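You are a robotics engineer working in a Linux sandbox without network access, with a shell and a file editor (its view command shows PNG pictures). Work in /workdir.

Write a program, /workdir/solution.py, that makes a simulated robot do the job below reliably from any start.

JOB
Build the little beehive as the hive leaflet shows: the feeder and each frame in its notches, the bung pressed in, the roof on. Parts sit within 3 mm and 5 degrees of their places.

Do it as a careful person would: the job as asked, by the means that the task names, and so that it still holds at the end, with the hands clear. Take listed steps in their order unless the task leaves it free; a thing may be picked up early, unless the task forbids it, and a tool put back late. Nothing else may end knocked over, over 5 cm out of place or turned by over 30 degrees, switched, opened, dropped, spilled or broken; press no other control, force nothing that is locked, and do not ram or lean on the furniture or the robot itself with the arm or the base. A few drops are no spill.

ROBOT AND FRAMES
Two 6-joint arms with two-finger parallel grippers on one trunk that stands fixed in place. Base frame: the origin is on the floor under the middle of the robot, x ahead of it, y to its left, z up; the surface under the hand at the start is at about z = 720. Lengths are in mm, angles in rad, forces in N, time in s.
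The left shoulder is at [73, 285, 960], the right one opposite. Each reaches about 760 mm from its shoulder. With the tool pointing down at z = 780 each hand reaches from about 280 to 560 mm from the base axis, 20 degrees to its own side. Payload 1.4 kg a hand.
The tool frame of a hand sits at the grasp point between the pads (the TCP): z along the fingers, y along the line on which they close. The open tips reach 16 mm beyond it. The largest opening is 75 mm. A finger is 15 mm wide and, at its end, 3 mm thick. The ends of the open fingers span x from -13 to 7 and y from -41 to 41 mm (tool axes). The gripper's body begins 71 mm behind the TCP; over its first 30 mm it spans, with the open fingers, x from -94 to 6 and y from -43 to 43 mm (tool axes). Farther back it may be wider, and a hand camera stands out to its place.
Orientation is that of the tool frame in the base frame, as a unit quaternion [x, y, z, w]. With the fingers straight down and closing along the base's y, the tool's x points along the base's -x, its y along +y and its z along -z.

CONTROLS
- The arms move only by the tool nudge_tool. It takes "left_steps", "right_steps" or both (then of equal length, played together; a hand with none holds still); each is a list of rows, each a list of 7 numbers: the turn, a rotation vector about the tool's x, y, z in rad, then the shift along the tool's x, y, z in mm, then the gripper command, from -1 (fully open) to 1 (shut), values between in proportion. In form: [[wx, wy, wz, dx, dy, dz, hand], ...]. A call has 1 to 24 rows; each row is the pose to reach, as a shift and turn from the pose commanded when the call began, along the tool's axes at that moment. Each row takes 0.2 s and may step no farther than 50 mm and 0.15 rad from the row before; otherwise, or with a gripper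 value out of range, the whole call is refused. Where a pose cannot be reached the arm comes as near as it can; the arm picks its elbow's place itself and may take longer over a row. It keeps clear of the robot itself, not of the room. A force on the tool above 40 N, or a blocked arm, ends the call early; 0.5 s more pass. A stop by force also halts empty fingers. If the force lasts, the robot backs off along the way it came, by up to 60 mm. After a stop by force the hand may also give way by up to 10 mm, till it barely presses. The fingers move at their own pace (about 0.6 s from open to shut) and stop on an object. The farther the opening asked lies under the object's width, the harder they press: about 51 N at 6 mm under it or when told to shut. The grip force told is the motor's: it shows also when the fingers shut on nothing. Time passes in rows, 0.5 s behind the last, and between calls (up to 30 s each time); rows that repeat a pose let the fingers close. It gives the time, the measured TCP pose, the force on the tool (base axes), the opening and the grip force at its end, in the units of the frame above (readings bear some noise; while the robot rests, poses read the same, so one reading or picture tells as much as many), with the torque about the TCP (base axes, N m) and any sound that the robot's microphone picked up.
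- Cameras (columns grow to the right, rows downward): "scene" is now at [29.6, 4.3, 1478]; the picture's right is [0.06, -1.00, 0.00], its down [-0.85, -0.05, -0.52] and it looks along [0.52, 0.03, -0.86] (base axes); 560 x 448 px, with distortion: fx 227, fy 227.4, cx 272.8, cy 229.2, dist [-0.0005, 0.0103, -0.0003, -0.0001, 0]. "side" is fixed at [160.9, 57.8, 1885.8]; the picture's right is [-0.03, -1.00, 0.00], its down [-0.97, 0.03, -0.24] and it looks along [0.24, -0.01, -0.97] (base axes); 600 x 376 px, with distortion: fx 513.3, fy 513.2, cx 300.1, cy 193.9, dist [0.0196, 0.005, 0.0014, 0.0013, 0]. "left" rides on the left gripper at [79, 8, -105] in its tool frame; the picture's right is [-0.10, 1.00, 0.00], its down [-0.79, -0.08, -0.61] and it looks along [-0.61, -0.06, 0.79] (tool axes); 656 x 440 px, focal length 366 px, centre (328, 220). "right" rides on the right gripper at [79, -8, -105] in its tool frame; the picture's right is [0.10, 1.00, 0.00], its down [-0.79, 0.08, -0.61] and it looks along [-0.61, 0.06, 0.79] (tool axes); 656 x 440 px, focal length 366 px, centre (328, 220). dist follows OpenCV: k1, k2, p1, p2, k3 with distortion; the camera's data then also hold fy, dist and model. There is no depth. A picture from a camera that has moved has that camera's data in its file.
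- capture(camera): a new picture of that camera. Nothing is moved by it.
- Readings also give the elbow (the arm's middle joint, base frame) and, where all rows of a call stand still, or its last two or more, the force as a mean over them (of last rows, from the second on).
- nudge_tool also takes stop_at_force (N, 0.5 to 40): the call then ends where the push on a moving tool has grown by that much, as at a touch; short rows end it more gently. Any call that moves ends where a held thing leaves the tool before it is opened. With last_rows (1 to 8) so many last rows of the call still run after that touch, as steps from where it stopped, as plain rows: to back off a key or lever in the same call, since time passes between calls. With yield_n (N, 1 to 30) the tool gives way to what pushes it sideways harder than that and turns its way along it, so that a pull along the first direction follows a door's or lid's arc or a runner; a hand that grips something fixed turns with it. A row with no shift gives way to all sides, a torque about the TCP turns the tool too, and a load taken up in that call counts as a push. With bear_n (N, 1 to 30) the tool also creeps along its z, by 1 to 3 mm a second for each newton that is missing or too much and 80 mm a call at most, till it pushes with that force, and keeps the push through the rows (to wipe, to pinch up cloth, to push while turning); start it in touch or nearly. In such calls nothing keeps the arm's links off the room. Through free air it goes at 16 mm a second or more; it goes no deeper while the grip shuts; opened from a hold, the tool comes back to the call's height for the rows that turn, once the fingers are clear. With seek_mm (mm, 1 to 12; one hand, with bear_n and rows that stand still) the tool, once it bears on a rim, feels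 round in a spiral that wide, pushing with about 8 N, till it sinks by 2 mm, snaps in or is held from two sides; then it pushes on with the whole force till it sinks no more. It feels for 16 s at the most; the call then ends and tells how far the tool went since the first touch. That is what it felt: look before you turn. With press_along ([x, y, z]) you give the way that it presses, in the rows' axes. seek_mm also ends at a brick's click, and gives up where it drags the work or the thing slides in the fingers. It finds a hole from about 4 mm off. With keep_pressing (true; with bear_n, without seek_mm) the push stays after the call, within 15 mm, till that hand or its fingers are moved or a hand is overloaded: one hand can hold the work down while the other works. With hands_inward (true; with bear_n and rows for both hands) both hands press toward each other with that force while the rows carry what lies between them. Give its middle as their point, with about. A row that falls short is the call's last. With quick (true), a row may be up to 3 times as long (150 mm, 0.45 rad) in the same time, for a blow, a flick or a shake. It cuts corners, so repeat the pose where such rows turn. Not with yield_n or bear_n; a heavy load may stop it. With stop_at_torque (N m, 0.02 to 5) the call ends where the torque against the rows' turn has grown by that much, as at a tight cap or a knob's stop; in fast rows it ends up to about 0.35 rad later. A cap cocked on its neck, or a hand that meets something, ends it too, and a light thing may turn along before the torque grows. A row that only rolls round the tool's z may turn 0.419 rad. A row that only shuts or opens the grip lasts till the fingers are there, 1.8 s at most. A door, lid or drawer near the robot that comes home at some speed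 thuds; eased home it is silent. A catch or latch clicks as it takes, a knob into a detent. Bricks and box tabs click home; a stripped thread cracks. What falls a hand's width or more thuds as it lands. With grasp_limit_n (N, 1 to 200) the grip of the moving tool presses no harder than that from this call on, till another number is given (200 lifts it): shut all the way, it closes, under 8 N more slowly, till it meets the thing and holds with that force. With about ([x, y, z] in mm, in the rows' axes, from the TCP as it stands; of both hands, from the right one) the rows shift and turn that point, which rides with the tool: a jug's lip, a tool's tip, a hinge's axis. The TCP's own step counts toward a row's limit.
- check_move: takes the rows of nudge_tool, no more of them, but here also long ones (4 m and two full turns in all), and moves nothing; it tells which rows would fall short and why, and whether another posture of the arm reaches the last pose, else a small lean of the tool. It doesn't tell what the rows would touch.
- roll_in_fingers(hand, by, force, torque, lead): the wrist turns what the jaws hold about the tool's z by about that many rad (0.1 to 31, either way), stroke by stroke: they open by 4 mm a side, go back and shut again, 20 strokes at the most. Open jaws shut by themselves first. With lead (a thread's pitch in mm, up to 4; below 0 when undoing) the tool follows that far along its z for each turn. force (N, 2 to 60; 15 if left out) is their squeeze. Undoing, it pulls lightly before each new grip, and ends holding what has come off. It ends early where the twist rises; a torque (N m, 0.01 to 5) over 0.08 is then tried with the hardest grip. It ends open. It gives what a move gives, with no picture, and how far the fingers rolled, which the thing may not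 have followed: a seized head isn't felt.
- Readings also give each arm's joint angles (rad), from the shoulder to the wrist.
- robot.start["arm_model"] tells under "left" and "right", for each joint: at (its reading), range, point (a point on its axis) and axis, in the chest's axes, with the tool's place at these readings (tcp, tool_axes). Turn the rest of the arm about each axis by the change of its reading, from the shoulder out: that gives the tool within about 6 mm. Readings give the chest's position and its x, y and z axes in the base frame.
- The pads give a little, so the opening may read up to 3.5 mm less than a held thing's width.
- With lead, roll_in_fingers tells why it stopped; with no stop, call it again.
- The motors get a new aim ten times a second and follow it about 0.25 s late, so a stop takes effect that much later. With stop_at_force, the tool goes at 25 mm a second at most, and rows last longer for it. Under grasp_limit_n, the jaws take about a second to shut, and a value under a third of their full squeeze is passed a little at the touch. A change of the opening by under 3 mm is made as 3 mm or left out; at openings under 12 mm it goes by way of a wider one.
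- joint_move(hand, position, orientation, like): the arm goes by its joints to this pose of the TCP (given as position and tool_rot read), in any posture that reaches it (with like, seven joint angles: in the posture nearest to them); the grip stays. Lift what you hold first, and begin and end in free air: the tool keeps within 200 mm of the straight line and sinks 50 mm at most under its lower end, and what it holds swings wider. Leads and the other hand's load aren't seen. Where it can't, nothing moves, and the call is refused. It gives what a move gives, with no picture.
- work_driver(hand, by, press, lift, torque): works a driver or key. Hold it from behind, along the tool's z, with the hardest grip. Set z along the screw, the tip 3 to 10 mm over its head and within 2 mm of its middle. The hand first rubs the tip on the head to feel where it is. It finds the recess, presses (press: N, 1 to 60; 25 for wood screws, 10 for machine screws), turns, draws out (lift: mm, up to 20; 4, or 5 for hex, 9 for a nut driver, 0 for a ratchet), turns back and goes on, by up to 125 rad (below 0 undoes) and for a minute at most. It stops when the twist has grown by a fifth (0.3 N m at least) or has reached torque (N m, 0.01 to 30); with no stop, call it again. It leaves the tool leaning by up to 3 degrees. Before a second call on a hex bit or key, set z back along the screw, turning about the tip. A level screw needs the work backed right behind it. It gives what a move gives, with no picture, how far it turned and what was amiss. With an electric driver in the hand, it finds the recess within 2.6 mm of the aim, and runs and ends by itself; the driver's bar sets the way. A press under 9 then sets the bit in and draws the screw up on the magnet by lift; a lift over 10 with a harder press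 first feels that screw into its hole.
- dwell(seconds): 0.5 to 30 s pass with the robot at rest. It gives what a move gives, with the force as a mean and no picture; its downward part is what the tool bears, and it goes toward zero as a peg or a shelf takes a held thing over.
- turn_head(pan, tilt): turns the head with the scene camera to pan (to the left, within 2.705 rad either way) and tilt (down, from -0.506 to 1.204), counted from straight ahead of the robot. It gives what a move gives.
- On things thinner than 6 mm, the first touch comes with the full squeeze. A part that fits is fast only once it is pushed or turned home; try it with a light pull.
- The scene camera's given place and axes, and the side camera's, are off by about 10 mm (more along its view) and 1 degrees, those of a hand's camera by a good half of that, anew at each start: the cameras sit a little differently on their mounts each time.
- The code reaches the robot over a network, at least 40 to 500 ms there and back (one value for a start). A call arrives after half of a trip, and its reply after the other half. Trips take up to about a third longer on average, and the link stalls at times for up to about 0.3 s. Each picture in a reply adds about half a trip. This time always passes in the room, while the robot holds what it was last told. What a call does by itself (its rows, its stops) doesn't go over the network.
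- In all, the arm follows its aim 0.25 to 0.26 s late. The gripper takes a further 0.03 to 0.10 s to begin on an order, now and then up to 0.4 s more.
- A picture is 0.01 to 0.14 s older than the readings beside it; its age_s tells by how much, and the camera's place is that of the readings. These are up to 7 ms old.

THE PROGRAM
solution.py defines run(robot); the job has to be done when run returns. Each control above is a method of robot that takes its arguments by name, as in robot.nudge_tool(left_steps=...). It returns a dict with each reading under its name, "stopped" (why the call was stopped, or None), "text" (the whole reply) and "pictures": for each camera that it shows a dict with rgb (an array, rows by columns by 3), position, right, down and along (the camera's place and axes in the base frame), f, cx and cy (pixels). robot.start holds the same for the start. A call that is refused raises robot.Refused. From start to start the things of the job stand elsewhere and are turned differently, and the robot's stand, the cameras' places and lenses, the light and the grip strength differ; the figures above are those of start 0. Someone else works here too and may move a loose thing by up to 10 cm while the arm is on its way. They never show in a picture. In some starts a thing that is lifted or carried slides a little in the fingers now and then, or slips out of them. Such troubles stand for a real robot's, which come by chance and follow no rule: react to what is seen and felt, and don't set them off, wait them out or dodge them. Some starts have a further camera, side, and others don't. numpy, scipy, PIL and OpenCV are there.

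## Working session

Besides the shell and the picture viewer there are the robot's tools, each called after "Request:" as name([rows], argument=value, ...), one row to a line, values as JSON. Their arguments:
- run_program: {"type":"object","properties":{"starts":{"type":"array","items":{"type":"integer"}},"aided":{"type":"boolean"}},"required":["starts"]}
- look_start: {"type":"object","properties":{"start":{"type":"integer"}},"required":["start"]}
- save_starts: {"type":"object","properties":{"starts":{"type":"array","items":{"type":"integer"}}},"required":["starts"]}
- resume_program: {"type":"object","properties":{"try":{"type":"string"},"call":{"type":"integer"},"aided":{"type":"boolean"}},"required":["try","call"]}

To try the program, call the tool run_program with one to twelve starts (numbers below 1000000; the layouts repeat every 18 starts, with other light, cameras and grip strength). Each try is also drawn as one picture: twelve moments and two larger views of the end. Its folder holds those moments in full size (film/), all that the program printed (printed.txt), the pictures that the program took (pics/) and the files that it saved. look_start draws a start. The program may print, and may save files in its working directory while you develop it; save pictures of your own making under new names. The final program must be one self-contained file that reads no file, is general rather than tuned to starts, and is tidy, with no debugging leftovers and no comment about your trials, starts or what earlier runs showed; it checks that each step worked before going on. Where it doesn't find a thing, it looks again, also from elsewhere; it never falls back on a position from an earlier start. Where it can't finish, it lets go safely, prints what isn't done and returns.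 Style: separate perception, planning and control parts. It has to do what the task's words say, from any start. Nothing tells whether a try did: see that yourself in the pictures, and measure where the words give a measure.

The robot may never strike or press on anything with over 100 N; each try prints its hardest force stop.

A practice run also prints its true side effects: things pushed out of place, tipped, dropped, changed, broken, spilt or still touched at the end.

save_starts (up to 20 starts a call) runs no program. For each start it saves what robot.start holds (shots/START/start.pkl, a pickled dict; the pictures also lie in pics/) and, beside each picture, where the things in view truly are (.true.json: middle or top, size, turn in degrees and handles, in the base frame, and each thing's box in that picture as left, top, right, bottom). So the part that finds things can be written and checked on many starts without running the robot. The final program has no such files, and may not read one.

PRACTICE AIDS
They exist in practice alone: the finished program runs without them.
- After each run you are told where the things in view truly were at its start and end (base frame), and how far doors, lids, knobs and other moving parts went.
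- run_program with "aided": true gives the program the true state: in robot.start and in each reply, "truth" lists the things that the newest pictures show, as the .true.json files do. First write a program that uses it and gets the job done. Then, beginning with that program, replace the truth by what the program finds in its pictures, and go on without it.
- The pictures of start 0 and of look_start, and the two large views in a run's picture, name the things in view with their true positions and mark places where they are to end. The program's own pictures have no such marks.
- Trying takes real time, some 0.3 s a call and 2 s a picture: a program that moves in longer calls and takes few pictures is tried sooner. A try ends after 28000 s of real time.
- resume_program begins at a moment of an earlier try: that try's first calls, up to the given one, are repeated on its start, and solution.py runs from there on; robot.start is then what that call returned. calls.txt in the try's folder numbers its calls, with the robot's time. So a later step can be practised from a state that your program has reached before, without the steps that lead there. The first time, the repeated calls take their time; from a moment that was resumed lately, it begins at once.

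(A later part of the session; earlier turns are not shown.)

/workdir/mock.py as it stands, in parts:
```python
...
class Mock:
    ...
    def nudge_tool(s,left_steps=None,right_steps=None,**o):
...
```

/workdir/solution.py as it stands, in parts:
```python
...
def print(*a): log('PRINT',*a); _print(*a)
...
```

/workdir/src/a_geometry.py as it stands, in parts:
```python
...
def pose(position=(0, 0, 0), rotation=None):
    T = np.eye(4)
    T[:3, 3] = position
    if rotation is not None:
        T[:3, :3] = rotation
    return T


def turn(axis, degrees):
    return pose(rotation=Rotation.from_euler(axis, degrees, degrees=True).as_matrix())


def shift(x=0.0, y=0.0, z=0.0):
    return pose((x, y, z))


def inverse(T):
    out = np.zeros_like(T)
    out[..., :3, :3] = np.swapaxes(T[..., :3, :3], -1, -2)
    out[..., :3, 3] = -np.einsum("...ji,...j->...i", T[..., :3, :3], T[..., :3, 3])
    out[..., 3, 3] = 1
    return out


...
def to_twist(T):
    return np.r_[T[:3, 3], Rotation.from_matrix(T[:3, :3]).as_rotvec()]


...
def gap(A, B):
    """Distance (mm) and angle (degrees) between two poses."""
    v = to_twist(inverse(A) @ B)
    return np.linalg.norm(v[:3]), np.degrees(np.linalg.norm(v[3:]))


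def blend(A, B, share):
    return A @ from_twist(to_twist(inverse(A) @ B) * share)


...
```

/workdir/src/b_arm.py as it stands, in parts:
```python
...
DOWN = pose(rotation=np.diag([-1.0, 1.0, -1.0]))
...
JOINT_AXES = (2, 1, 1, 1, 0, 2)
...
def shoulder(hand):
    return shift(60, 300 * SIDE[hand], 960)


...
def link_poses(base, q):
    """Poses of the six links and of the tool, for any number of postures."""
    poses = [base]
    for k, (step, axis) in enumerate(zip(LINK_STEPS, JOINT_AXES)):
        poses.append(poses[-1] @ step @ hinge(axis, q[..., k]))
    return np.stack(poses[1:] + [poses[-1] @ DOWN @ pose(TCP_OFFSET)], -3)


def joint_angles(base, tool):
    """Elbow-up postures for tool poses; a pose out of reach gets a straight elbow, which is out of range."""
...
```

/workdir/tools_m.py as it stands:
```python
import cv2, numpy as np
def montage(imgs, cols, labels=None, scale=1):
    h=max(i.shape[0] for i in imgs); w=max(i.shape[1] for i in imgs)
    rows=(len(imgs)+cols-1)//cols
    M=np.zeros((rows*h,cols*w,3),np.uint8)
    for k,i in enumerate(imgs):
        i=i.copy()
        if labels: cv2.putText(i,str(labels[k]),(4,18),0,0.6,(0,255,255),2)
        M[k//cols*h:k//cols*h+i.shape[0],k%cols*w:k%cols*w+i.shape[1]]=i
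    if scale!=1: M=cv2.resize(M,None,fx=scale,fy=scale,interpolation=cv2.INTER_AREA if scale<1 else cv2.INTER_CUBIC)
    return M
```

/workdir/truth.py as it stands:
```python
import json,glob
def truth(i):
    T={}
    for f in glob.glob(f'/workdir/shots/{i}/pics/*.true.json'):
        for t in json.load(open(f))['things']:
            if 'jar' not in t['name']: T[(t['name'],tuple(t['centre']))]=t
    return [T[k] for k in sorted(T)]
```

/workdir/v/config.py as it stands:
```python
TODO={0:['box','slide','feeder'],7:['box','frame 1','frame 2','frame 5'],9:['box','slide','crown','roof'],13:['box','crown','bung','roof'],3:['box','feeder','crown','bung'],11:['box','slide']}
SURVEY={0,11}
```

```bash
cd /workdir && ls runs | tail -8; ls runs/013_start7 | head -60 | tr '\n' ' '; cat runs/013_start7/trace.txt | head -75 | cut -c1-150
```

```text
012_start0
012_start7
013_start0
013_start11
013_start13
013_start3
013_start7
013_start9
calls.txt film film.png log.txt pics printed.txt s001.pkl s002.pkl s003.pkl s004.pkl s005.pkl s006.pkl s007.pkl s008.pkl s009.pkl s010.pkl s011.pkl s012.pkl s013.pkl s014.pkl s015.pkl s016.pkl s017.pkl s018.pkl s019.pkl s020.pkl s021.pkl s022.pkl s023.pkl s024.pkl s025.pkl s026.pkl s027.pkl s028.pkl s029.pkl s030.pkl s031.pkl s032.pkl s033.pkl s034.pkl s035.pkl s036.pkl s037.pkl s038.pkl s039.pkl s040.pkl s041.pkl s042.pkl s043.pkl s044.pkl s045.pkl s046.pkl s047.pkl s048.pkl s049.pkl s050.pkl s051.pkl s052.pkl solution.py trace.txt 1 l 9 t2.4 [ 266.3  299.3 1104.9] lead [-0.3  0.7 -0.8] [-0.1  0.3  0.1] F [-0.7  0.2 -3.2] w 74.9 0.0 
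2 r 6 t4.2 [ 265.9 -300.3 1101.8] lead [0.1 0.4 2.3] [-0.1 -0.3  0.4] F [ 0.7  2.2 -3.8] w 74.9 0.2 
3 r 9 t6.6 [313.  -53.5 986.1] lead [-0.   1.6 -0.3] [0.  0.2 0.2] F [4.9 0.7 1.9] w 74.9 0.1 
5 r 7 t10.6 [ 222.6 -277.6  992.8] lead [0.2 0.1 0.2] [-0.4  0.4 -0. ] F [1.3 1.9 2.9] w 74.9 0.1 
7 r 4 t12.5 [ 267.9 -300.  1102.3] lead [ 0.6 -0.2  1.1] [-0.1  0.2  0.1] F [-2.7  3.  -4.3] w 74.9 0.1 
8 l 7 t14.5 [306.8  95.2 965.2] lead [ 1.8 -2.1  0.5] [-0.3 -0.3  0. ] F [-0.5  0.8  0.6] w 74.9 0.0 
10 l 9 t18.7 [ 247.1  344.9 1002.4] lead [-1.8  1.1  2.4] [0.3 0.2 0. ] F [ 0.4 -2.6  3. ] w 74.9 0.1 
12 l 7 t21.2 [278.8 354.7 861.9] lead [-1.2 -1.5 -2.4] [-0.1  0.  -0. ] F [-0.9 -1.3  0.4] w 41.9 0.1 
14 l 1 t22.5 [279.3 347.8 850.5] lead [-1.2 -2.4 -2.3] [-0.3  0.3  0.2] F [-0.1  1.7  2.1] w 41.9 0.0 
15 l 8 t24.9 [277.7 338.6 807.1] lead [-0.4 -3.1 -1.9] [-0.3  0.3  0. ] F [-1.8  0.6  0.6] w 41.9 0.0 
16 l 1 t25.7 [279.1 337.3 805. ] lead [-0.8 -3.  -2.3] [-0.3  0.2 -0.2] F [-0.6  0.1  1. ] w 41.9 0.0 
17 l 3 t27.1 [279.2 336.5 804.4] lead [-0.9 -2.2 -1.7] [-0.2  0.3 -0.1] F [-1.3  1.8  1.4] w 13.8 58.6 
18 l 1 t27.8 [279.2 336.5 804.4] lead [-0.9 -2.2 -1.7] [-0.2  0.3 -0.1] F [-2.3  1.   0.6] w 13.8 59.1 
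19 l 2 t28.8 [264.8 334.8 817.5] lead [13.7 -0.4  5.2] [ 0.3 -2.9 -0.3] F [ 1.8  0.9 -6. ] w 13.8 58.8 
21 l 1 t30.2 [266.6 334.9 843.3] lead [10.2 -1.1  4.6] [ 0.2 -2.4 -0.3] F [-2.   0.7 -5.4] w 13.8 59.4 
22 l 13 t33.4 [403.4  56.7 856.5] lead [ 9.4 -5.  10.2] [-0.8 -3.  -0.1] F [ 0.   0.9 -3.9] w 13.8 59.4 
23 l 2 t34.4 [403.7   3.4 857.5] lead [10.3 -4.5 11.8] [-0.9 -3.   0.1] F [-4.3  4.8 -3.9] w 13.8 59.0 
24 r 12 t37.5 [ 302.2 -139.6  886.4] lead [-1.3 -0.4 -0.4] [-0.3 -0.   0. ] F [0.3 0.7 1.6] w 74.9 0.0 
27 l 1 t39.2 [405.    3.  849.7] lead [10.2 -5.  10. ] [-1.  -2.7  0.1] F [ 0.3 -0.2 -1.3] w 13.8 59.0 
30 l 6 t42.0 [405.6   2.5 827. ] lead [10.  -5.7  7.1] [-1.2 -2.7 -0. ] F [ 1.3 -1.1 -1.8] w 13.8 59.2 
33 l 3 t44.4 [410.8  -1.3 829.1] lead [ 4.8 -1.9  5. ] [-0.4 -1.3 -0.1] F [ 1.9 -0.9 -1. ] w 41.9 0.1 
34 l 3 t45.5 [410.7   9.  882.7] lead [2.  0.5 4.7] [-0.1 -0.6 -0.1] F [-0.2 -0.9 -1.2] w 41.9 0.1 
37 l 13 t49.8 [ 261.1  298.4 1104.6] lead [-1.8  0.8 -2.1] [-0.   0.1  0.3] F [ 0.5 -1.1  0.5] w 41.9 0.1 
38 r 16 t53.6 [ 316.9 -190.4  851.9] lead [0.7 0.2 1.2] [ 0.4  0.  -0.2] F [ 2.   2.1 -0.5] w 27.2 0.1 
40 r 2 t55.1 [ 335.5 -190.4  837.1] lead [ 1.9  1.5 -0. ] [ 0.1 -0.1  0.1] F [-1.7 -0.3  0.2] w 27.2 0.1 
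41 r 6 t57.1 [ 355.4 -188.5  813.5] lead [ 2.   0.6 -0. ] [ 0.1 -0.2  0.3] F [-0.9 -0.4 -0.3] w 27.2 0.0 
42 r 1 t57.9 [ 357.4 -189.7  810.4] lead [1.9 0.9 0.7] [ 0.  -0.2  0.5] F [-1.6 -0.5  0.8] w 27.2 0.0 
43 r 3 t59.2 [ 359.  -189.3  810.9] lead [0.3 0.5 0.2] [ 0.1 -0.2  0.3] F [-1.5  0.7  0.4] w 17.0 58.8 
44 r 1 t60.0 [ 359.  -189.3  810.9] lead [0.3 0.5 0.2] [ 0.1 -0.2  0.3] F [-0.9 -0.1  0.1] w 17.0 59.4 
45 r 7 t61.9 [ 357.4 -189.3  897.5] lead [1.8 0.2 4.3] [ 0.4 -0.9 -0. ] F [ 0.2  0.7 -1.6] w 17.0 59.3 
47 r 8 t64.6 [ 439.8  -59.9 1036.8] lead [0.4 1.7 2.3] [ 0.2 -0.7  0.1] F [-3.9 -4.3 -3.9] w 17.0 59.5 
48 r 7 t66.6 [462.1  85.  943.3] lead [ 0.5  2.5 -1.3] [-0.1 -0.4 -0.2] F [-5.4 -8.8 -3.3] w 17.0 58.8 
49 l 11 t69.6 [405.6 182.  946.2] lead [-0.9 -0.2 -2.2] [-0.2  0.5  0. ] F [-0.4  1.5  2.6] w 74.9 0.1 
52 r 4 t71.9 [464.   88.3 876.7] lead [-0.6  0.8 -3.4] [-0.5 -0.3 -0.1] F [0.1 0.8 1.2] w 17.0 58.9 
53 r 1 t72.7 [461.9  86.3 873.1] lead [ 0.6  1.4 -0.7] [-0.2 -0.3 -0.1] F [4.7 6.3 0.2] w 17.0 59.1 
56 r 1 t74.4 [462.5  86.2 872.2] lead [ 0.7  2.  -0.8] [ 0.  -0.4  0.1] F [ 0.  -0.3  0.1] w 17.0 58.8 
57 r 1 t75.2 [462.6  86.9 870.3] lead [0.9 1.8 0.3] [ 0.2 -0.5  0.1] F [-0.7 -1.5 -1.2] w 17.0 59.2 
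58 r 5 t76.7 [463.8  87.1 851.4] lead [ 0.3  1.8 -4.4] [ 0.3 -0.2  0.4] F [ 0.  -0.6  1. ] w 17.0 59.6 
61 r 2 t78.7 [465.   86.5 849.4] lead [-1.5  2.  -7.6] [0.1 0.7 0.4] F [ 0.  -0.4  2.7] w 17.0 59.1 
64 r 1 t80.8 [465.4  86.2 849.9] lead [0. 0. 0.] [0. 0. 0.] F [ 0.4  0.  -0.3] w 17.0 58.7 STOP
67 r 3 t82.9 [465.5  85.9 850.1] lead [-0.1  0.3 -0.2] [0.1 0.1 0. ] F [0.1 0.4 0.3] w 26.9 0.0 
68 r 3 t84.1 [431.1  85.5 886.9] lead [-1.5  0.7  4.6] [ 0.  -0.1 -0.1] F [5.7 7.6 0.2] w 26.9 0.0 
71 l 11 t87.9 [355.7 298.7 982.6] lead [-1.9 -0.8  0.1] [ 0.1  0.  -0.3] F [-0.8  0.3 -1.7] w 74.9 0.0 
72 l 4 t89.2 [ 257.8  298.9 1100.9] lead [-0.4 -0.7  0.5] [-0.3  0.7 -0.2] F [0.4 2.3 1.6] w 74.9 0.0 
73 r 5 t91.1 [421.9 -83.7 977.4] lead [1.3 0.8 3.1] [-0.2 -0.3  0.2] F [3.8 5.1 2.2] w 26.9 0.0 
74 r 6 t92.8 [ 331.9 -223.2  861.3] lead [-1.3 -0.9  1.8] [-0.1 -0.1  0.3] F [0.5 1.6 0.8] w 26.9 0.1 
76 r 2 t94.3 [ 341.6 -224.5  840. ] lead [-1.1 -0.6  0.2] [0.1 0.2 0.2] F [-0.9  0.6  2.1] w 26.9 0.0 
77 r 6 t96.2 [ 354.5 -224.5  812.5] lead [ 0.7 -0.3  0.9] [-0.1 -0.   0.1] F [-0.6  0.5  0.1] w 26.9 0.1 
78 r 1 t97.0 [ 355.  -225.3  808.8] lead [3.5 0.7 2.7] [-0.3 -0.4  0.1] F [-1.2  0.   0.6] w 26.9 0.0 
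79 r 1 t97.7 [ 360.4 -223.8  812.4] lead [0.7 0.1 0.8] [-0.4 -0.1  0.2] F [ 2.7  1.  -0.9] w 26.9 0.1 
80 r 1 t98.5 [ 359.  -223.5  811.4] lead [-0.2 -0.6  0.2] [-0.6 -0.1  0.2] F [ 0.6 -0.5  1.2] w 26.9 0.0 
81 r 3 t99.9 [ 359.1 -223.6  811.4] lead [-0.3 -0.5  0.2] [-0.3  0.1  0.2] F [ 0.7 -1.4  1.5] w 17.0 58.7 
82 r 1 t100.6 [ 359.1 -223.6  811.4] lead [-0.3 -0.5  0.2] [-0.3  0.1  0.2] F [ 1.1 -0.3  0.7] w 17.0 58.8 
83 r 7 t102.6 [ 356.8 -224.4  895.9] lead [2.9 0.5 6.1] [-0.2 -0.8  0.1] F [-1.8 -0.1 -2.7] w 17.0 58.9 
85 r 8 t105.3 [ 446.6  -97.  1033.1] lead [2.6 2.8 3.5] [-0.1 -0.7 -0.4] F [-3.3 -2.6 -2.1] w 17.0 58.5 
86 r 7 t107.2 [468.1  53.  943. ] lead [0.6 1.  0.2] [-0.1 -0.4 -0.1] F [-5.3 -6.6 -3.1] w 17.0 59.0 
87 l 8 t109.7 [379.3 153.3 901.9] lead [-4.5 -3.8 -3. ] [-0.4  1.  -0.1] F [3.6 2.  1.8] w 74.9 0.0 
90 r 1 t111.4 [464.2  51.6 933.8] lead [1.  1.7 7.8] [ 0.5 -0.9 -0. ] F [8.  8.1 1.6] w 17.0 58.9 
91 r 3 t112.5 [466.   51.8 876.9] lead [0.2 3.1 6. ] [ 0.3 -0.5  0.1] F [2.9 3.3 0.7] w 17.0 59.5 
92 r 1 t113.3 [463.5  51.7 875.8] lead [1.3 3.8 6.2] [ 0.4 -0.6  0.2] F [-1.9 -2.4 -1.9] w 17.0 58.6 
95 r 1 t115.0 [464.2  53.1 877. ] lead [1.3 3.1 4. ] [ 0.4 -0.5  0.2] F [-5.8 -6.4 -1.9] w 17.0 59.1 
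96 r 6 t116.8 [466.4  53.1 854.7] lead [-0.5  3.  -3.6] [0.2 0.  0.1] F [3.4 3.4 1.3] w 17.0 59.1 
99 r 2 t118.7 [464.9  54.3 850.5] lead [-1.1  1.5 -7.1] [0.  0.7 0.3] F [6.7 6.2 2.9] w 17.0 59.4 
102 r 3 t121.0 [464.9  54.7 845.7] lead [-1.1  1.1 -2.3] [0.  0.3 0.1] F [0.3 0.4 0.5] w 26.9 0.0 
103 r 3 t122.1 [437.9  55.1 888.4] lead [-1.5 -0.2  2.6] [-0.2 -0.1 -0.2] F [ 4.4  3.7 -0.2] w 26.9 0.0 
106 l 8 t125.3 [ 258.5  294.2 1101. ] lead [ 0.2  2.1 -0.2] [-0.3  0.3 -0.2] F [ 0.2  1.8 -4. ] w 74.9 0.0 
107 r 11 t128.1 [ 337.5 -324.3  866.6] lead [-2.1 -1.4  2.2] [ 0.  -0.1  0.1] F [3.3 1.1 2.1] w 26.9 0.1 
109 r 2 t129.5 [ 346.3 -328.   844.4] lead [-1.6 -0.2 -0.4] [-0.2  0.2  0.1] F [-1.  -0.6  1.5] w 26.9 0.0 
110 r 6 t131.4 [ 354.3 -328.2  812.7] lead [0.7 1.  1.5] [-0.5 -0.2 -0.1] F [-0.6 -0.4  1.1] w 26.9 0.0 
111 r 1 t132.2 [ 357.  -326.3  810.7] lead [1.4 0.5 2.5] [-0.3 -0.3 -0.3] F [-3.5 -1.4  0.7] w 26.9 0.0 
112 r 3 t133.6 [ 356.9 -326.4  810.8] lead [1.5 0.6 2.4] [-0.4 -0.3 -0.1] F [-1.3 -0.6 -0.9] w 17.0 59.2 
113 r 1 t134.3 [ 357.  -326.4  810.8] lead [1.4 0.6 2.4] [-0.4 -0.3 -0.1] F [-0.7 -0.1  0.7] w 17.0 59.0 
114 r 7 t136.3 [ 357.3 -326.1  896.9] lead [1.4 0.4 6.4] [-0.6 -0.8  0.1] F [-1.  -0.1 -1.7] w 17.0 59.3 
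116 r 7 t138.7 [ 442.4 -209.3 1008.1] lead [0.7 2.4 5.4] [-0.3 -0.5 -0.3] F [-4.8 -2.6 -4.3] w 17.0 58.7 
117 r 7 t140.7 [465.3 -49.8 943.2] lead [-0.5  1.3  1.8] [-0.7 -0.1 -0. ] F [1.6 0.8 0.6] w 17.0 58.8 
```

```bash
cd /workdir && cat mock.py; cat show.py; cat lib.py
```

```text
# offline logic test: kinematic robot, perception faked from the truth.  mock.py layout[,..] [parts..]
import sys,os,pickle,time,glob,traceback
for f in sorted(glob.glob('/workdir/src/*.py')): exec(compile(open(f).read(),f,'exec'))
np.set_printoptions(precision=1,suppress=True,linewidth=200)
TRUE=pickle.load(open('/workdir/v/truth18.pkl','rb')); VERB=os.environ.get('V')
def say(*a):
    if VERB: print('   ',*a,flush=True)
class Mock:
    class Refused(Exception): pass
    def __init__(s,i):
        s.rng=r=np.random.default_rng(i); s.P={k:v.copy() for k,v in TRUE[i%18].items() if k!='stock'}; s.t=0; s.calls=0
        for n in s.P:   # rest on whatever is below
            if n in('slide','roof','crown','feeder','bung','box') and not (n=='feeder' and s.P[n][2,3]>803):
                low=apply(s.P[n],part_of(n).body.corners)[:,2].min(); s.P[n][2,3]+=max(0,720-low)
        s.off={h:r.normal(size=6)*np.radians([1,1,1.2,1.8,1.8,1.8]) for h in SIDE}; s.base={h:shoulder(h)@from_twist(r.normal(size=6)*[4,4,3,.006,.006,.006]) for h in SIDE}
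        s.mount={h:CAMERA_MOUNT[h]@from_twist(r.normal(size=6)*[3,3,3,.008,.008,.008]) for h in SIDE}
        s.told={'left':shift(274,13,984)@DOWN,'right':shift(286,-270,1022)@DOWN}; s.cmd=dict(s.told); s.w={h:75.0 for h in SIDE}; s.hold={}; s.hits={}
        s.start=s.reply(None)
    def links(s,h,told=None):
        q=joint_angles(shoulder(h),s.told[h] if told is None else told)
        return link_poses(s.base[h],q+s.off[h]+FLEX*gravity_torques(link_poses(shoulder(h),q),*((part_of(s.hold[h][0]).mass,apply(s.hold[h][1],part_of(s.hold[h][0]).body.middle)) if h in s.hold else ())))
    def reply(s,stopped):
        r=dict(t=s.t,stopped=stopped,text='',pictures={})
        for h in SIDE: r.update({h+'_position':s.told[h][:3,3].copy(),h+'_tool_rot':Rotation.from_matrix(s.told[h][:3,:3]).as_quat(),h+'_width':s.w[h],h+'_force':[0,0,0],h+'_grasp_force':50.0*(h in s.hold)})
        return r
    def extent(s,h,T):
        back,front=-9,5; pts=np.array([(x,y,z) for x,z in ((0,13),(0,8),(-8,6),(3,4),(-8,0)) for y in np.arange(-s.w[h]/2-.01,s.w[h]/2+.2,.2)]); best=None
        for n,P in s.P.items():
            if n in('rack','floor'): continue
            loc=apply(inverse(P)@T,pts); ins=np.min([so.depth(loc) for so in part_of(n).body.solids],0)<0
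            if ins.any() and (best is None or ins.sum()>best[0]): best=(ins.sum(),n,pts[ins,1].min(),pts[ins,1].max())
        return best
    def nudge_tool(s,left_steps=None,right_steps=None,**o):
        s.calls+=1; h='left' if left_steps else 'right'; rows=left_steps or right_steps; C=s.cmd[h]; last=pose(); stopped=None
        assert 1<=len(rows)<=24
        for v in rows:
            D=from_twist(np.r_[v[3:6],v[:3]]); mm,deg=gap(last,D); assert mm<=50 and deg<=8.59,(mm,deg); last=D; s.t+=.2
            q=joint_angles(shoulder(h),C@D); qc=np.clip(q,JOINT_LOW,JOINT_HIGH); T=link_poses(shoulder(h),qc)[-1]
            if gap(T,C@D)[0]>8: s.hits['limit '+h]=round(max(s.hits.get('limit '+h,0),gap(T,C@D)[0]))
            L=s.links(h,T); held=s.hold.get(h,(None,))[0]; both=held and s.hold.get(OTHER[h],(None,))[0]==held
            if held and not both:
                P=L[-1]@s.hold[h][1]; pts=apply(P,part_of(held).skin); old=apply(s.P[held],part_of(held).skin)
                seat=SEATS.get(held); floor=719.5
                if seat:
                    S=s.P[seat.base]@seat.place; e=apply(P,part_of(held).body.middle)-apply(S,part_of(held).body.middle)
                    if np.hypot(*e[:2])<6: floor=apply(S,part_of(held).skin)[:,2].min()-.3
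                if pts[:,2].min()<floor and pts[:,2].min()<old[:,2].min():
                    k=np.clip((old[:,2].min()-floor)/(old[:,2].min()-pts[:,2].min()),0,1); T=blend(s.told[h],T,k); L=s.links(h,T); P=L[-1]@s.hold[h][1]; stopped='touch' if o else None
                s.P[held]=P
                for n,Q in s.P.items():
                    if n!=held and not(held=='roof' and n not in('floor','rack')) and not(held=='bung' and n=='crown'):
                        d=distances(pts,[(part_of(n).body,Q)],5.0).min()
                        if d<-3.1: s.hits[f'{held}>{n}']=round(min(s.hits.get(f'{held}>{n}',0),d),1)
            s.told[h]=T; s.cmd[h]=T
            balls=arm_balls(round(s.w[h])); pts=np.einsum('nij,nj->ni',L[balls[:,0].astype(int)][:,:3,:3],balls[:,1:4])+L[balls[:,0].astype(int)][:,:3,3]
            Lo=s.links(OTHER[h])
            for n,B in [(n,[(part_of(n).body,Q)]) for n,Q in s.P.items() if n!=held]+[('table',[(TABLE_TOP,pose())]),('around',[(SURROUNDINGS,s.P['floor'])]),('arm',[(gripper_body(round(s.w[OTHER[h]])),Lo[-1])]+[(b,Lo[k]) for k,b in LINK_BODIES])]:
                d=(distances(pts,B,balls[:,4]+5)-balls[:,4]).min()
                if d<-1 and n!='bung': s.hits[f'{h[0]}>{n}']=round(min(s.hits.get(f'{h[0]}>{n}',0),d),1); say('HIT',h,n,d,'call',s.calls,[f.name for f in traceback.extract_stack()[2:-3]])
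            want=(1-v[6])*37.5
            if want>s.w[h]+1:
                s.hold.pop(h,None); s.w[h]=want
            elif h not in s.hold and want<s.w[h]-1:
                e=s.extent(h,L[-1])
                if e and want<e[3]-e[2]:
                    G=inverse(L[-1])@s.P[e[1]]; k=np.argmax(np.abs(G[1,:3])); ax=G[:3,k]*np.sign(G[1,k])
                    if e[1]!='bung': G=from_twist(np.r_[0,0,0,np.cross(ax,Y)])@G
                    G=shift(y=-(e[2]+e[3])/2)@G; s.hold[h]=(e[1],G); s.P[e[1]]=L[-1]@G; s.w[h]=75.; e2=s.extent(h,L[-1]); s.w[h]=e2[3]-e2[2] if e2 and e2[1]==e[1] else e[3]-e[2]
                else: s.w[h]=want
            if stopped: break
        s.t+=.7
        return s.reply(stopped)
    def capture(s,camera):
        s.calls+=1; C=s.told[camera]@CAMERA_MOUNT[camera]
        return dict(pictures={camera:dict(rgb=np.zeros((440,656,3),np.uint8),f=366,cx=328,cy=220,position=C[:3,3],right=C[:3,0],down=C[:3,1],along=C[:3,2],
            true=(inverse(s.links(camera)[-1]@s.mount[camera]),{k:v.copy() for k,v in s.P.items()},inverse(s.mount[camera])))})
_init=Picture.__init__
def init(s,d): _init(s,d); s.true=d['true']
Picture.__init__=init
def candidates(p,body):
    back,P,tool=p.true
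    return [back@T@A for n,T in {**P,'stock':P['rack']}.items() if part_of(n).body is body for A in part_of(n).alike] or [tool]
def fit_body(p,body,T,cov,screens=(),starts=0):
    G=min(candidates(p,body),key=lambda G:gap(G,T)[0]+2*gap(G,T)[1]); o=Outline(p,body,T,screens); v=to_twist(inverse(T)@G)
    if len(o)<8: return Match(T)
    if v@np.linalg.solve(cov+spread(.7,.3),v)>40: return Match(T,np.zeros((10,10)),np.zeros(10),.3,len(o),0)
    o=Outline(p,body,G,screens); J=o.jacobian(G)[1]; hits=np.bincount(body.edge[o.index])[body.edge[o.index]]; w=.6/(.5+.08*hits); e=np.random.normal(size=len(o))*.4
    return Match(G,J.T@(J*w[:,None]),J.T@(w*e),.85,len(o),1)
def search(views,name,rests,low,high,guesses=(),fits=6):
    out=[]; part=part_of(name)
    for n in views[-1].picture.true[1]:
        if part_of(n) is not part_of('rack' if name=='stock' else name): continue
        best=max(views,key=lambda v:len(Outline(v.picture,part.body,v.picture.true[0]@v.picture.true[1][n],v.arms))); G=best.picture.true[0]@views[-1].picture.true[1][n]
        m=fit_body(best.picture,part.body,G,spread(1,1),best.arms); T=best.camera@G
        if m.count>25 and (np.array(low)-90<T[:2,3]).all() and (T[:2,3]<np.array(high)+90).all() and not is_taken(views[0].world,name,T):
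            x=Sighting(name,T,doubt_about(part.body.middle,1.5,1)); x.hits,x.count,x.match=.85*m.count,m.count,m; out.append(x)
    return out
_plan=Itinerary.plan
def plan(s,*a,**k):
    t=time.time(); L=_plan(s,*a,**k); txt=L and ' '.join('%s%s(w%d t%d)'%(h[0],'~'*st.in_air,g.width,tilt_of(st.T@g.T@DOWN)) for h,g,st in L)
    say('PLAN',s.name,txt,'%.1fs'%(time.time()-t)); PL.setdefault(s.name,txt); return L
Itinerary.plan=plan
_print=print; MSG=[]
def print(*a,**k):
    if VERB: _print(*a,**k)
    elif not k: MSG.append(' '.join(map(str,a)))
if os.environ.get('PRE'): exec(open(os.environ['PRE']).read())
if __name__=='__main__':
    if sys.argv[2:]:
        for k in list(SEATS):
            if k not in sys.argv[2:]: del SEATS[k]
    for i in map(int,sys.argv[1].split(',')):
        PL={}; MSG.clear(); np.random.seed(i); m=Mock(i); t=time.time()
        try: run(m)
        except Exception: _print(traceback.format_exc())
        bad={n:round(float(e)) for n,se in SEATS.items() if (e:=offset_of(n,m.P[n],m.P[se.base]@se.place))>3}
        _print(f'== {i} sim {m.t:.0f} cpu {time.time()-t:.0f} calls {m.calls} bad {bad} hits',{k:float(v) for k,v in m.hits.items()},'\n   ',{k:v for k,v in PL.items() if v is None or ') ' in v or os.environ.get('ALL')},'\n   ',list(dict.fromkeys(MSG)),flush=True)
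# show.py out cols scale run n...   : pictures with the belief after them (next shot's world is not used) drawn in
from lib import *
out,cols,scale,run=sys.argv[1],int(sys.argv[2]),float(sys.argv[3]),sys.argv[4]; I=[];L=[]
for n in map(int,sys.argv[5:]):
    w,h,p=load(run,n); v=View(w,h,p)
    I.append(overlay(v,[] if os.environ.get('RAW') else [(k,v.back@w.pose(k)) for k in w.holder],scale)); L.append('%d %s'%(n,h))
cv2.imwrite('v/'+out+'.png',montage(I,cols,L,1.0))
import sys,pickle,glob,os,time,json
for f in sorted(glob.glob('/workdir/src/*.py')): exec(compile(open(f).read(),f,'exec'))
from tools_m import montage
from truth import truth
np.set_printoptions(precision=2,suppress=True,linewidth=170)
DEG=np.array([1,1,1,57.3,57.3,57.3])
NAME={'hive floor':'floor','hive box':'box','entrance slide':'slide','syrup feeder':'feeder','comb frame':'frame','crown board':'crown','cork bung':'bung','hive roof':'roof','frame board':'rack'}
def overlay(view,items,scale=1.0):
    im=cv2.resize(view.picture.rgb[...,::-1],None,fx=scale,fy=scale,interpolation=cv2.INTER_CUBIC)
    for n,T,*c in items:
        for u in (Outline(view.picture,part_of(n).body,T,view.screens(n),spacing=3).pixels+.5)*scale-.5: cv2.circle(im,tuple((u*16).astype(int)),14,c[0] if c else (255,0,255),-1,cv2.LINE_AA,4)
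    return np.ascontiguousarray(im[::-1,::-1])
def load(run,n):
    d=pickle.load(open(glob.glob('/workdir/runs/%s'%run)[0]+'/s%03d.pkl'%n,'rb'))
    w=World.__new__(World); w.__dict__.update(d['world']); dd=dict(d['data']); dd['rgb']=cv2.imdecode(dd['rgb'],1)
    p=Picture(dd); p.lens=w.value[d['hand'],'lens'].copy(); return w,d['hand'],p
```

```bash
cd /workdir && sed -n 18,22p runs/013_start7/calls.txt | cut -c1-400; tail -22 runs/013_start3/trace.txt | cut -c1-140; cat runs/013_start0/log.txt | grep -v "^   see\|^shot\|  go " | head -70 | cut -c1-170
```

```text
18 27.8 s nudge_tool
19 28.8 s nudge_tool
20 28.8 s capture
21 30.2 s nudge_tool
22 33.4 s nudge_tool
137 r 1 t202.7 [ 227.7 -448.2  796.7] lead [  49.3 -100.1 -333.6] [-2.3  0.4  3.3] F [ 0.4  1.  -0.2] w 45.6 0.1 
139 r 2 t204.6 [ 227.2 -448.5  796.5] lead [  52.8 -106.2 -354.4] [-1.8  0.7  3.5] F [-1.9  2.   1. ] w 45.6 0.1 
140 r 1 t205.6 [ 227.  -447.6  794.9] lead [  52.5 -106.6 -354. ] [-1.6  0.4  3.3] F [-1.8 -0.3  0.4] w 45.6 0.0 
141 r 9 t206.6 [ 227.1 -447.6  794.9] lead [  61.8 -122.2 -400. ] [-1.2  0.3  3.1] F [-0.5 -0.2  0.9] w 45.6 0.1 
142 r 1 t207.8 [ 226.3 -447.2  795.9] lead [  61.7 -122.1 -399.1] [-1.4  0.4  3.1] F [ 3.8 -0.9 -0.3] w 45.6 0.1 
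143 r 1 t210.8 [ 226.4 -446.7  796.4] lead [  61.6 -122.4 -398.7] [-1.5  0.3  3. ] F [-2.5  0.1 -0.8] w 45.6 0.0 
145 r 2 t212.6 [ 226.6 -447.3  795.4] lead [  65.7 -129.6 -418.9] [-2.1  0.2  3.2] F [-0.7  0.8 -0.1] w 45.6 0.1 
146 r 9 t213.6 [ 226.6 -447.3  795.4] lead [  75.7 -146.3 -465.5] [-2.5  0.1  3.4] F [-0.2  0.7  0.8] w 45.6 0.0 
147 r 1 t214.6 [ 227.3 -448.2  796.5] lead [  74.5 -145.2 -465.7] [-2.6  0.2  3.5] F [ 1.3 -2.1 -2.1] w 45.6 0.1 
148 r 1 t217.8 [ 227.1 -447.5  796.3] lead [  73.5 -145.  -465.7] [-2.6  0.2  3.4] F [ 0.6 -1.2 -1.7] w 45.6 0.0 
150 r 2 t219.7 [ 227.1 -447.5  796.2] lead [  77.5 -151.6 -486.4] [-2.5  0.1  3.7] F [ 1.1 -1.5 -0.9] w 45.6 0.1 
151 r 9 t220.7 [ 227.1 -447.5  796.2] lead [  87.7 -167.7 -533.5] [-2.3  0.1  4.1] F [ 1.4 -0.6 -0.1] w 45.6 0.0 
152 r 1 t221.9 [ 223.7 -445.2  796.1] lead [  90.3 -169.1 -533.2] [-2.3  0.   4.4] F [-0.5 -0.3 -3.7] w 45.6 0.0 
153 r 1 t225.1 [ 226.9 -446.9  796.8] lead [  89.9 -168.6 -533.4] [-2.1 -0.   4.3] F [-1.2  0.9  0.5] w 45.6 0.0 
155 r 2 t226.9 [ 227.1 -447.4  796.4] lead [  94.1 -174.7 -554.3] [-1.9 -0.1  4.5] F [-0.6 -0.3  1. ] w 45.6 0.0 
156 r 9 t227.9 [ 227.1 -447.4  796.4] lead [ 104.6 -190.  -601.7] [-1.8 -0.2  4.6] F [-0.7  0.2  0.5] w 45.6 0.1 
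157 r 1 t228.9 [ 226.6 -447.   796.2] lead [ 104.3 -189.2 -601.4] [-1.8 -0.1  4.7] F [ 3.6 -1.9  0.1] w 45.6 0.2 
158 r 1 t232.2 [ 226.7 -446.1  796.7] lead [ 103.9 -189.3 -601.6] [-1.7  0.   4.5] F [ 0.2 -1.4  0.7] w 45.6 0.1 
160 r 2 t234.0 [ 226.6 -446.1  796.7] lead [ 108.7 -196.6 -622.5] [-1.5  0.3  4.5] F [ 1.1 -1.3  0.3] w 45.6 0.0 
161 r 9 t235.1 [ 226.7 -446.1  796.4] lead [ 119.4 -212.6 -669.9] [-1.2  0.6  4.5] F [0.3 0.  0.7] w 45.6 0.1 
162 r 1 t236.1 [ 226.2 -446.5  796.4] lead [ 119.7 -212.3 -669.4] [-0.9  0.8  4.5] F [ 0.9 -0.2 -0.6] w 45.6 0.1 
163 r 10 t239.0 [ 265.  -306.6 1102. ] lead [ 111.2 -203.  -671.5] [-1.1  0.4  5.1] F [-2.2 -2.7 -4.6] w 45.6 0.0 
LAYOUT 0 ['box', 'slide', 'feeder']
   spot floor True
   spot floor True
   spot stock True
  sight stock 0.82:1689(426,-237,773|0/0) 0.76:1332(432,-145,772|179/0) 0.76:1331(432,-144,773|179/0)
  sight crown 0.75:258(590,-224,741|0/0) 0.70:222(587,-225,743|179/0) 0.56:108(587,-340,744|179/1)
  sight feeder 0.77:144(435,-399,770|37/1) 0.41:-16(422,-388,755|37/3) 0.34:-39(443,-392,727|-159/90)
  sight slide 0.67:53(569,-427,726|-80/62) 0.60:40(568,-436,749|101/62) 0.58:34(569,-436,747|-80/119)
  sight bung 0.71:36(326,-417,728|0/2) 0.50:5(671,-14,743|0/3) 0.40:-5(671,-45,742|0/3)
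  sight box 0.95:818(379,394,781|-3/0) 0.93:677(386,393,781|176/0) 0.93:676(387,393,781|176/0)
  sight roof 0.88:96(565,382,759|176/0) 0.53:16(559,357,762|175/1) 0.37:-32(513,496,761|90/1)
  sight slide 0.76:133(566,-425,728|-78/61) 0.62:83(567,-434,747|102/62) 0.62:83(567,-434,747|101/62)
PLAN box ['l w13 t0'] 0.6
  line_up True [ 1.  46.6] call 29
  line_up True [ 0.5 -0.2] call 31
  fingers left 0 13.7 50.9 [0.9, -0.3, -0.5]
PLAN box ['l w13 t0'] 0.1
  line_up True [ 3.2 25.4] call 42
  line_up True [ 1.2 20.7] call 43
  line_up True [ 1.3 20.1] call 46
  misfit box [ 4.1 10. ] sd [0.2 0.2 0.2 0.1 0.1 0.1] [ 2.3 -4.5 37.7]
  misfit box [3.4 9.6] sd [0.2 0.2 0.2 0.1 0.1 0.1] [ 1.9 -5.  34.6]
  NOTE 53 stopped in row 2 (left hand): the force on the tool changed by as much as was as [] [2.8, -1.6, 0.1] [0.0, 0.3, -0.6]
  misfit box [3.5 9. ] sd [0.2 0.2 0.2 0.1 0.1 0.1] [ 1.6 -5.2 33.9]
PRINT the box did not go into its place
PLAN box ['l w13 t1'] 0.2
  line_up True [ 3.7 33.5] call 62
  line_up True [ 1.9 14.5] call 64
  line_up True [1.  9.9] call 70
  misfit box [0.8 1.2] sd [0.2 0.2 0.2 0.1 0.1 0.1] [-0.4 -0.8 30.3]
  NOTE 74 stopped in row 1 (left hand): the force on the tool changed by as much as was as [] [4.7, -3.1, 0.9] [-0.3, -0.4, 1.1]
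  misfit box [0.8 0.5] sd [0.2 0.2 0.2 0.1 0.1 0.1] [-0.5 -0.9 30. ]
  fingers left 41.9 41.7 0.1 [2.3, -2.0, 0.7]
  misfit box [0.6 0.2] sd [0.2 0.2 0.2 0.1 0.1 0.1] [-0.4 -0.7 29.2]
PLAN slide ['r~ w66 t52', 'l w18 t74'] 2.5
  line_up True [ 0.7 33.6] call 84
  line_up True [ 0.6 -0.2] call 86
  fingers right 0 65.1 51.0 [-0.5, -0.2, 0.7]
PLAN slide ['r~ w66 t52', 'l w18 t74'] 1.8
  line_up True [ 1.4 32.4] call 96
  line_up True [0.6 0. ] call 98
  fingers left 0 17.2 50.4 [-1.0, 2.4, -0.2]
  fingers right 75.0 74.9 0.0 [0.2, 0.3, -0.4]
PLAN slide ['l w18 t74'] 0.7
  line_up True [  3.1 119.2] call 108
  line_up True [ 1.3 74.9] call 110
  line_up True [ 0.7 76.2] call 113
  NOTE 114 stopped in row 12 (left hand): the force on the tool changed by as much as was a [] [0.6, 1.1, -0.3] [0.5, -0.2, 0.2]
  misfit slide [12.7 48.3] sd [0.9 0.3 0.3 0.2 0.5 0.3] [-57.3   3.7  46.5]
  NOTE 117 stopped in row 6 (left hand): the force on the tool changed by as much as was as [] [0.4, 1.2, 2.0] [-0.8, -0.2, -0.2]
  misfit slide [15.2 50.7] sd [0.9 0.4 0.4 0.2 0.5 0.3] [-52.8  -2.9  47.8]
  NOTE 120 stopped in row 7 (left hand): the force on the tool changed by as much as was as [] [-0.1, -0.5, -0.9] [0.4, 0.5, -0.8]
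  misfit slide [16.8 52.3] sd [0.9 0.4 0.4 0.3 0.5 0.3] [-50.5  -4.6  48.7]
PRINT the slide did not go into its place
PLAN slide ['l w18 t73'] 0.6
  line_up True [  0.8 119.8] call 130
  line_up True [ 0.8 72.4] call 133
  line_up True [ 0.9 71.8] call 141
  NOTE 142 stopped in row 11 (left hand): the force on the tool changed by as much as was a [] [-1.5, 3.1, 0.7] [0.5, -0.5, 0.2]
  misfit slide [ 6.4 48.9] sd [1.1 1.5 0.9 0.6 0.5 0.5] [-60.6  -0.   47.3]
  NOTE 145 stopped in row 7 (left hand): the force on the tool changed by as much as was as [] [0.8, -0.8, 0.6] [0.6, 0.2, -0.7]
  misfit slide [13.4 54.6] sd [1.1 1.4 0.8 0.6 0.5 0.5] [-53.9  -7.8  52. ]
  NOTE 148 stopped in row 8 (left hand): the force on the tool changed by as much as was as [] [0.1, -0.7, 0.9] [-0.5, 0.5, -0.3]
  misfit slide [19.9 56.3] sd [1.2 1.4 0.8 0.6 0.5 0.5] [-49.8 -14.4  52.5]
PRINT the slide did not go into its place
PLAN slide ['l w18 t70'] 0.8
  line_up True [  2.7 120.5] call 157
  line_up True [ 1.3 68.1] call 162
  line_up True [ 0.9 86.2] call 169
  NOTE 170 stopped in row 9 (left hand): the force on the tool changed by as much as was as [] [0.0, 0.9, -0.1] [0.5, -0.2, 0.1]
```

```bash
cd /workdir && cat > dev_k.py <<'EOF'
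import pickle
def run(robot):
    r=robot.start; h='left'; D=[]
    def M(r): return pose(r[h+'_position'],Rotation.from_quat(r[h+'_tool_rot']).as_matrix())
    C=[M(r)]
    def to(G,grip=1.0,tag='',step=35,**o):
        mm,deg=gap(C[0],G); n=int(max(mm/step,deg/7))+1
        rows=[]
        for k in range(1,n+1):
            v=to_twist(inverse(C[0])@blend(C[0],G,k/n)); rows.append([*map(float,v[3:]),*map(float,v[:3]),grip])
        r=robot.nudge_tool(left_steps=rows+[rows[-1]]*2,**o); C[0]=G if not r['stopped'] else M(r)
        D.append((tag,C[0],M(r),r[h+'_force'],r[h+'_wrist_torque'],r[h+'_joint angles'] if h+'_joint angles' in r else None,r['stopped'],r['t']))
        return r
    K=np.array([80,80,80,5,5,5.])
    def shaped(T,f):
        q=joint_angles(shoulder(h),T); L=link_poses(shoulder(h),q); p=(T@shift(z=16))[:3,3]
        tau=np.array([L[k][:3,a]@np.cross(p-L[k][:3,3],f) for k,a in enumerate(JOINT_AXES)])/1000
        return link_poses(shoulder(h),q+tau/K)[-1]
    for R in (turn('y',0),turn('y',-25),turn('z',50)@turn('y',15)):
        T=shift(330,110,720)@R@DOWN@shift(z=-16)
        to(shift(z=50)@T,tag='free')
        r=to(shift(z=-22)@T,tag='touch',step=10)
        T0=M(r); r=to(shift(z=-5)@T0,tag='touch2'); T0=M(r)
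        for f in (4,8,14,20,10,0): to(shaped(T0,np.array([0,0,-f])),tag='f%d'%f,step=15)
        to(shift(z=50)@T,tag='free')
    T=shift(330,110,720)@DOWN@shift(z=-16); to(shift(z=-10)@T,tag='touch',step=15)
    r=robot.nudge_tool(left_steps=[[0,0,0,0,0,0,1]]*15,bear_n=20); print(r['text'][:900]); D.append(('bear',C[0],M(r),r[h+'_force'],r[h+'_wrist_torque'],None,r['stopped'],r['t']))
    r=robot.dwell(seconds=0.6); D.append(('after',C[0],M(r),r[h+'_force'],r[h+'_wrist_torque'],None,r['stopped'],r['t']))
    C[0]=M(r); to(shift(z=60)@C[0],tag='free')
    pickle.dump(D,open('D.pkl','wb'))
EOF
cat src/a_geometry.py src/b_arm.py dev_k.py > solution.py; python -m py_compile solution.py
```

```text
(no output)
```

Request:
run_program(starts=[1,2])

```text
start 1: the program ran to its end; ended at 69 s after 34 calls; force stops 0; side effects: none; picture: runs/014_start1/film.png
truly, at the start (base frame, mm): hive box middle [450.0, 330.0, 782.0], turned -87.0 degrees; entrance slide middle [463.0, -539.0, 725.0], turned 79.0 degrees; comb frame middle [458.0, -190.0, 776.0], turned -90.0 degrees; comb frame middle [458.0, -224.0, 776.0], turned -90.0 degrees; comb frame middle [458.0, -258.0, 776.0], turned -90.0 degrees; comb frame middle [458.0, -292.0, 776.0], turned -90.0 degrees; comb frame middle [458.0, -326.0, 776.0], turned -90.0 degrees; syrup feeder middle [480.0, -453.0, 770.0], turned 117.0 degrees; crown board middle [620.0, -290.0, 743.0], turned -90.0 degrees; hive roof middle [718.0, 397.0, 762.0], turned 51.0 degrees; cork bung middle [356.0, -493.0, 731.0], turned -112.0 degrees; bottled ratatouille jar middle [122.0, -721.0, 1003.0], turned -166.0 degrees; bottled plums jar middle [363.0, -720.0, 1003.0], turned -176.0 degrees; bottled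 plums jar middle [486.0, -720.0, 1003.0], turned 168.0 degrees; hive floor middle [545.0, 0.0, 739.0], turned -90.0 degrees; bottled pears jar middle [243.0, -725.0, 683.0], turned -155.0 degrees
truly, at the end (base frame, mm): hive box middle [450.0, 331.0, 782.0], turned -87.0 degrees; entrance slide middle [463.0, -539.0, 725.0], turned 79.0 degrees; comb frame middle [458.0, -190.0, 776.0], turned -90.0 degrees; comb frame middle [458.0, -224.0, 776.0], turned -90.0 degrees; comb frame middle [458.0, -258.0, 776.0], turned -90.0 degrees; comb frame middle [458.0, -292.0, 776.0], turned -90.0 degrees; comb frame middle [458.0, -326.0, 776.0], turned -90.0 degrees; syrup feeder middle [480.0, -453.0, 770.0], turned 117.0 degrees; crown board middle [620.0, -290.0, 743.0], turned -90.0 degrees; hive roof middle [718.0, 397.0, 762.0], turned 51.0 degrees; cork bung middle [356.0, -493.0, 731.0], turned -112.0 degrees; hive floor middle [545.0, 0.0, 739.0], turned -90.0 degrees; bottled ratatouille jar middle [122.0, -721.0, 1003.0], turned -166.0 degrees; bottled plums jar middle [363.0, -720.0, 1003.0], turned -176.0 degrees; hive box board middle [546.0, 334.0, 725.0], turned -87.0 degrees; bottled plums jar middle [486.0, -720.0, 1003.0], turned 168.0 degrees
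t: 66.1
left_position: [388.9, 78.0, 736.5]
left_tool_rot: [-0.001, 0.995, -0.046, 0.094]
left_force: [-4.5, 4.7, 17.9]
left_mean force: [-6.06, 4.14, 10.95]
left_wrist_torque: [0.08, 0.12, 0.0]
left_width: 0.0
left_grasp_force: 42.3
left_joint angles: [0.545, 0.749, 0.0, 1.819, 0.363, 1.592, 0.545]
left_elbow: [231.3, 196.0, 1153.1]
right_position: [193.2, -523.8, 996.6]
right_tool_rot: [0.0, 1.0, -0.008, -0.002]
right_force: [0.2, -0.1, -0.4]
right_mean force: [-0.04, 0.11, 0.01]
right_wrist_torque: [-0.02, -0.03, 0.02]
right_width: 74.9
right_grasp_force: 0.0
right_joint angles: [-0.894, 0.042, 0.0, 1.717, 1.372, 1.583, -0.894]
right_elbow: [80.0, -323.8, 1223.9]
left joints allow a turn about the tool's z of: [2.618, -1.396]
chest position: [-0.2, -0.0, 960.0]
chest axes: [[1.0, 0.0, 0.0003], [0.0, 1.0, 0.0], [-0.0003, 0.0, 1.0]]
head pan, tilt: [-0.077, 1.037]

start 2: the program ran to its end; ended at 66 s after 34 calls; force stops 1, the hardest at 40 N; side effects: none; picture: runs/014_start2/film.png
truly, at the start (base frame, mm): hive box middle [424.0, 361.0, 782.0], turned -85.0 degrees; entrance slide middle [378.0, -392.0, 741.0], turned -89.0 degrees; comb frame middle [458.0, -140.0, 776.0], turned -90.0 degrees; comb frame middle [458.0, -174.0, 776.0], turned -90.0 degrees; comb frame middle [458.0, -208.0, 776.0], turned -90.0 degrees; comb frame middle [458.0, -242.0, 776.0], turned -90.0 degrees; comb frame middle [458.0, -276.0, 776.0], turned -90.0 degrees; syrup feeder middle [458.0, -455.0, 760.0], turned -100.0 degrees; crown board middle [631.0, -308.0, 743.0], turned 101.0 degrees; hive roof middle [610.0, 379.0, 763.0], turned -85.0 degrees; cork bung middle [364.0, -180.0, 731.0], turned -71.0 degrees; frame board middle [540.0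, -270.0, 767.0], turned -90.0 degrees; hive floor middle [545.0, 50.0, 739.0], turned -90.0 degrees; hive box board middle [520.0, 370.0, 725.0], turned -85.0 degrees; bottled plums jar middle [363.0, -670.0, 1003.0], turned -176.0 degrees; bottled plums jar middle [486.0, -670.0, 1003.0], turned 168.0 degrees
truly, at the end (base frame, mm): hive box middle [424.0, 361.0, 782.0], turned -85.0 degrees; entrance slide middle [378.0, -392.0, 741.0], turned -89.0 degrees; comb frame middle [458.0, -140.0, 776.0], turned -90.0 degrees; comb frame middle [458.0, -174.0, 776.0], turned -90.0 degrees; comb frame middle [458.0, -208.0, 776.0], turned -90.0 degrees; comb frame middle [458.0, -242.0, 776.0], turned -90.0 degrees; comb frame middle [458.0, -276.0, 776.0], turned -90.0 degrees; syrup feeder middle [458.0, -455.0, 760.0], turned -100.0 degrees; crown board middle [631.0, -308.0, 743.0], turned 101.0 degrees; hive roof middle [610.0, 379.0, 763.0], turned -85.0 degrees; cork bung middle [364.0, -180.0, 731.0], turned -71.0 degrees; hive floor middle [545.0, 50.0, 739.0], turned -90.0 degrees; frame board middle [540.0, -270.0, 767.0], turned -90.0 degrees; hive box board middle [520.0, 370.0, 725.0], turned -85.0 degrees; bottled plums jar middle [363.0, -670.0, 1003.0], turned -176.0 degrees; bottled plums jar middle [486.0, -670.0, 1003.0], turned 168.0 degrees
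t: 63.2
left_position: [390.4, 76.7, 736.3]
left_tool_rot: [-0.004, 0.994, -0.049, 0.101]
left_force: [-6.3, 4.1, 18.6]
left_mean force: [-6.85, 4.38, 11.09]
left_wrist_torque: [0.14, 0.03, -0.02]
left_width: 0.2
left_grasp_force: 1.4
left_joint angles: [0.546, 0.747, 0.0, 1.827, 0.344, 1.593, 0.552]
left_elbow: [230.0, 197.1, 1154.1]
right_position: [359.3, -254.2, 952.1]
right_tool_rot: [0.0, 1.0, 0.002, 0.0]
right_force: [-0.5, 1.0, 0.3]
right_mean force: [-0.05, -0.04, -0.03]
right_wrist_torque: [0.01, -0.01, -0.02]
right_width: 75.0
right_grasp_force: 0.1
right_joint angles: [0.131, 0.288, 0.0, 1.606, 1.248, 1.567, 0.131]
right_elbow: [154.1, -288.0, 1213.0]
left joints allow a turn about the tool's z of: [2.618, -1.396]
chest position: [-0.2, 0.1, 960.0]
chest axes: [[1.0, 0.0, 0.0003], [0.0, 1.0, 0.0], [-0.0003, 0.0, 1.0]]
head pan, tilt: [0.021, 0.956]
stops so far: 1, the hardes
```

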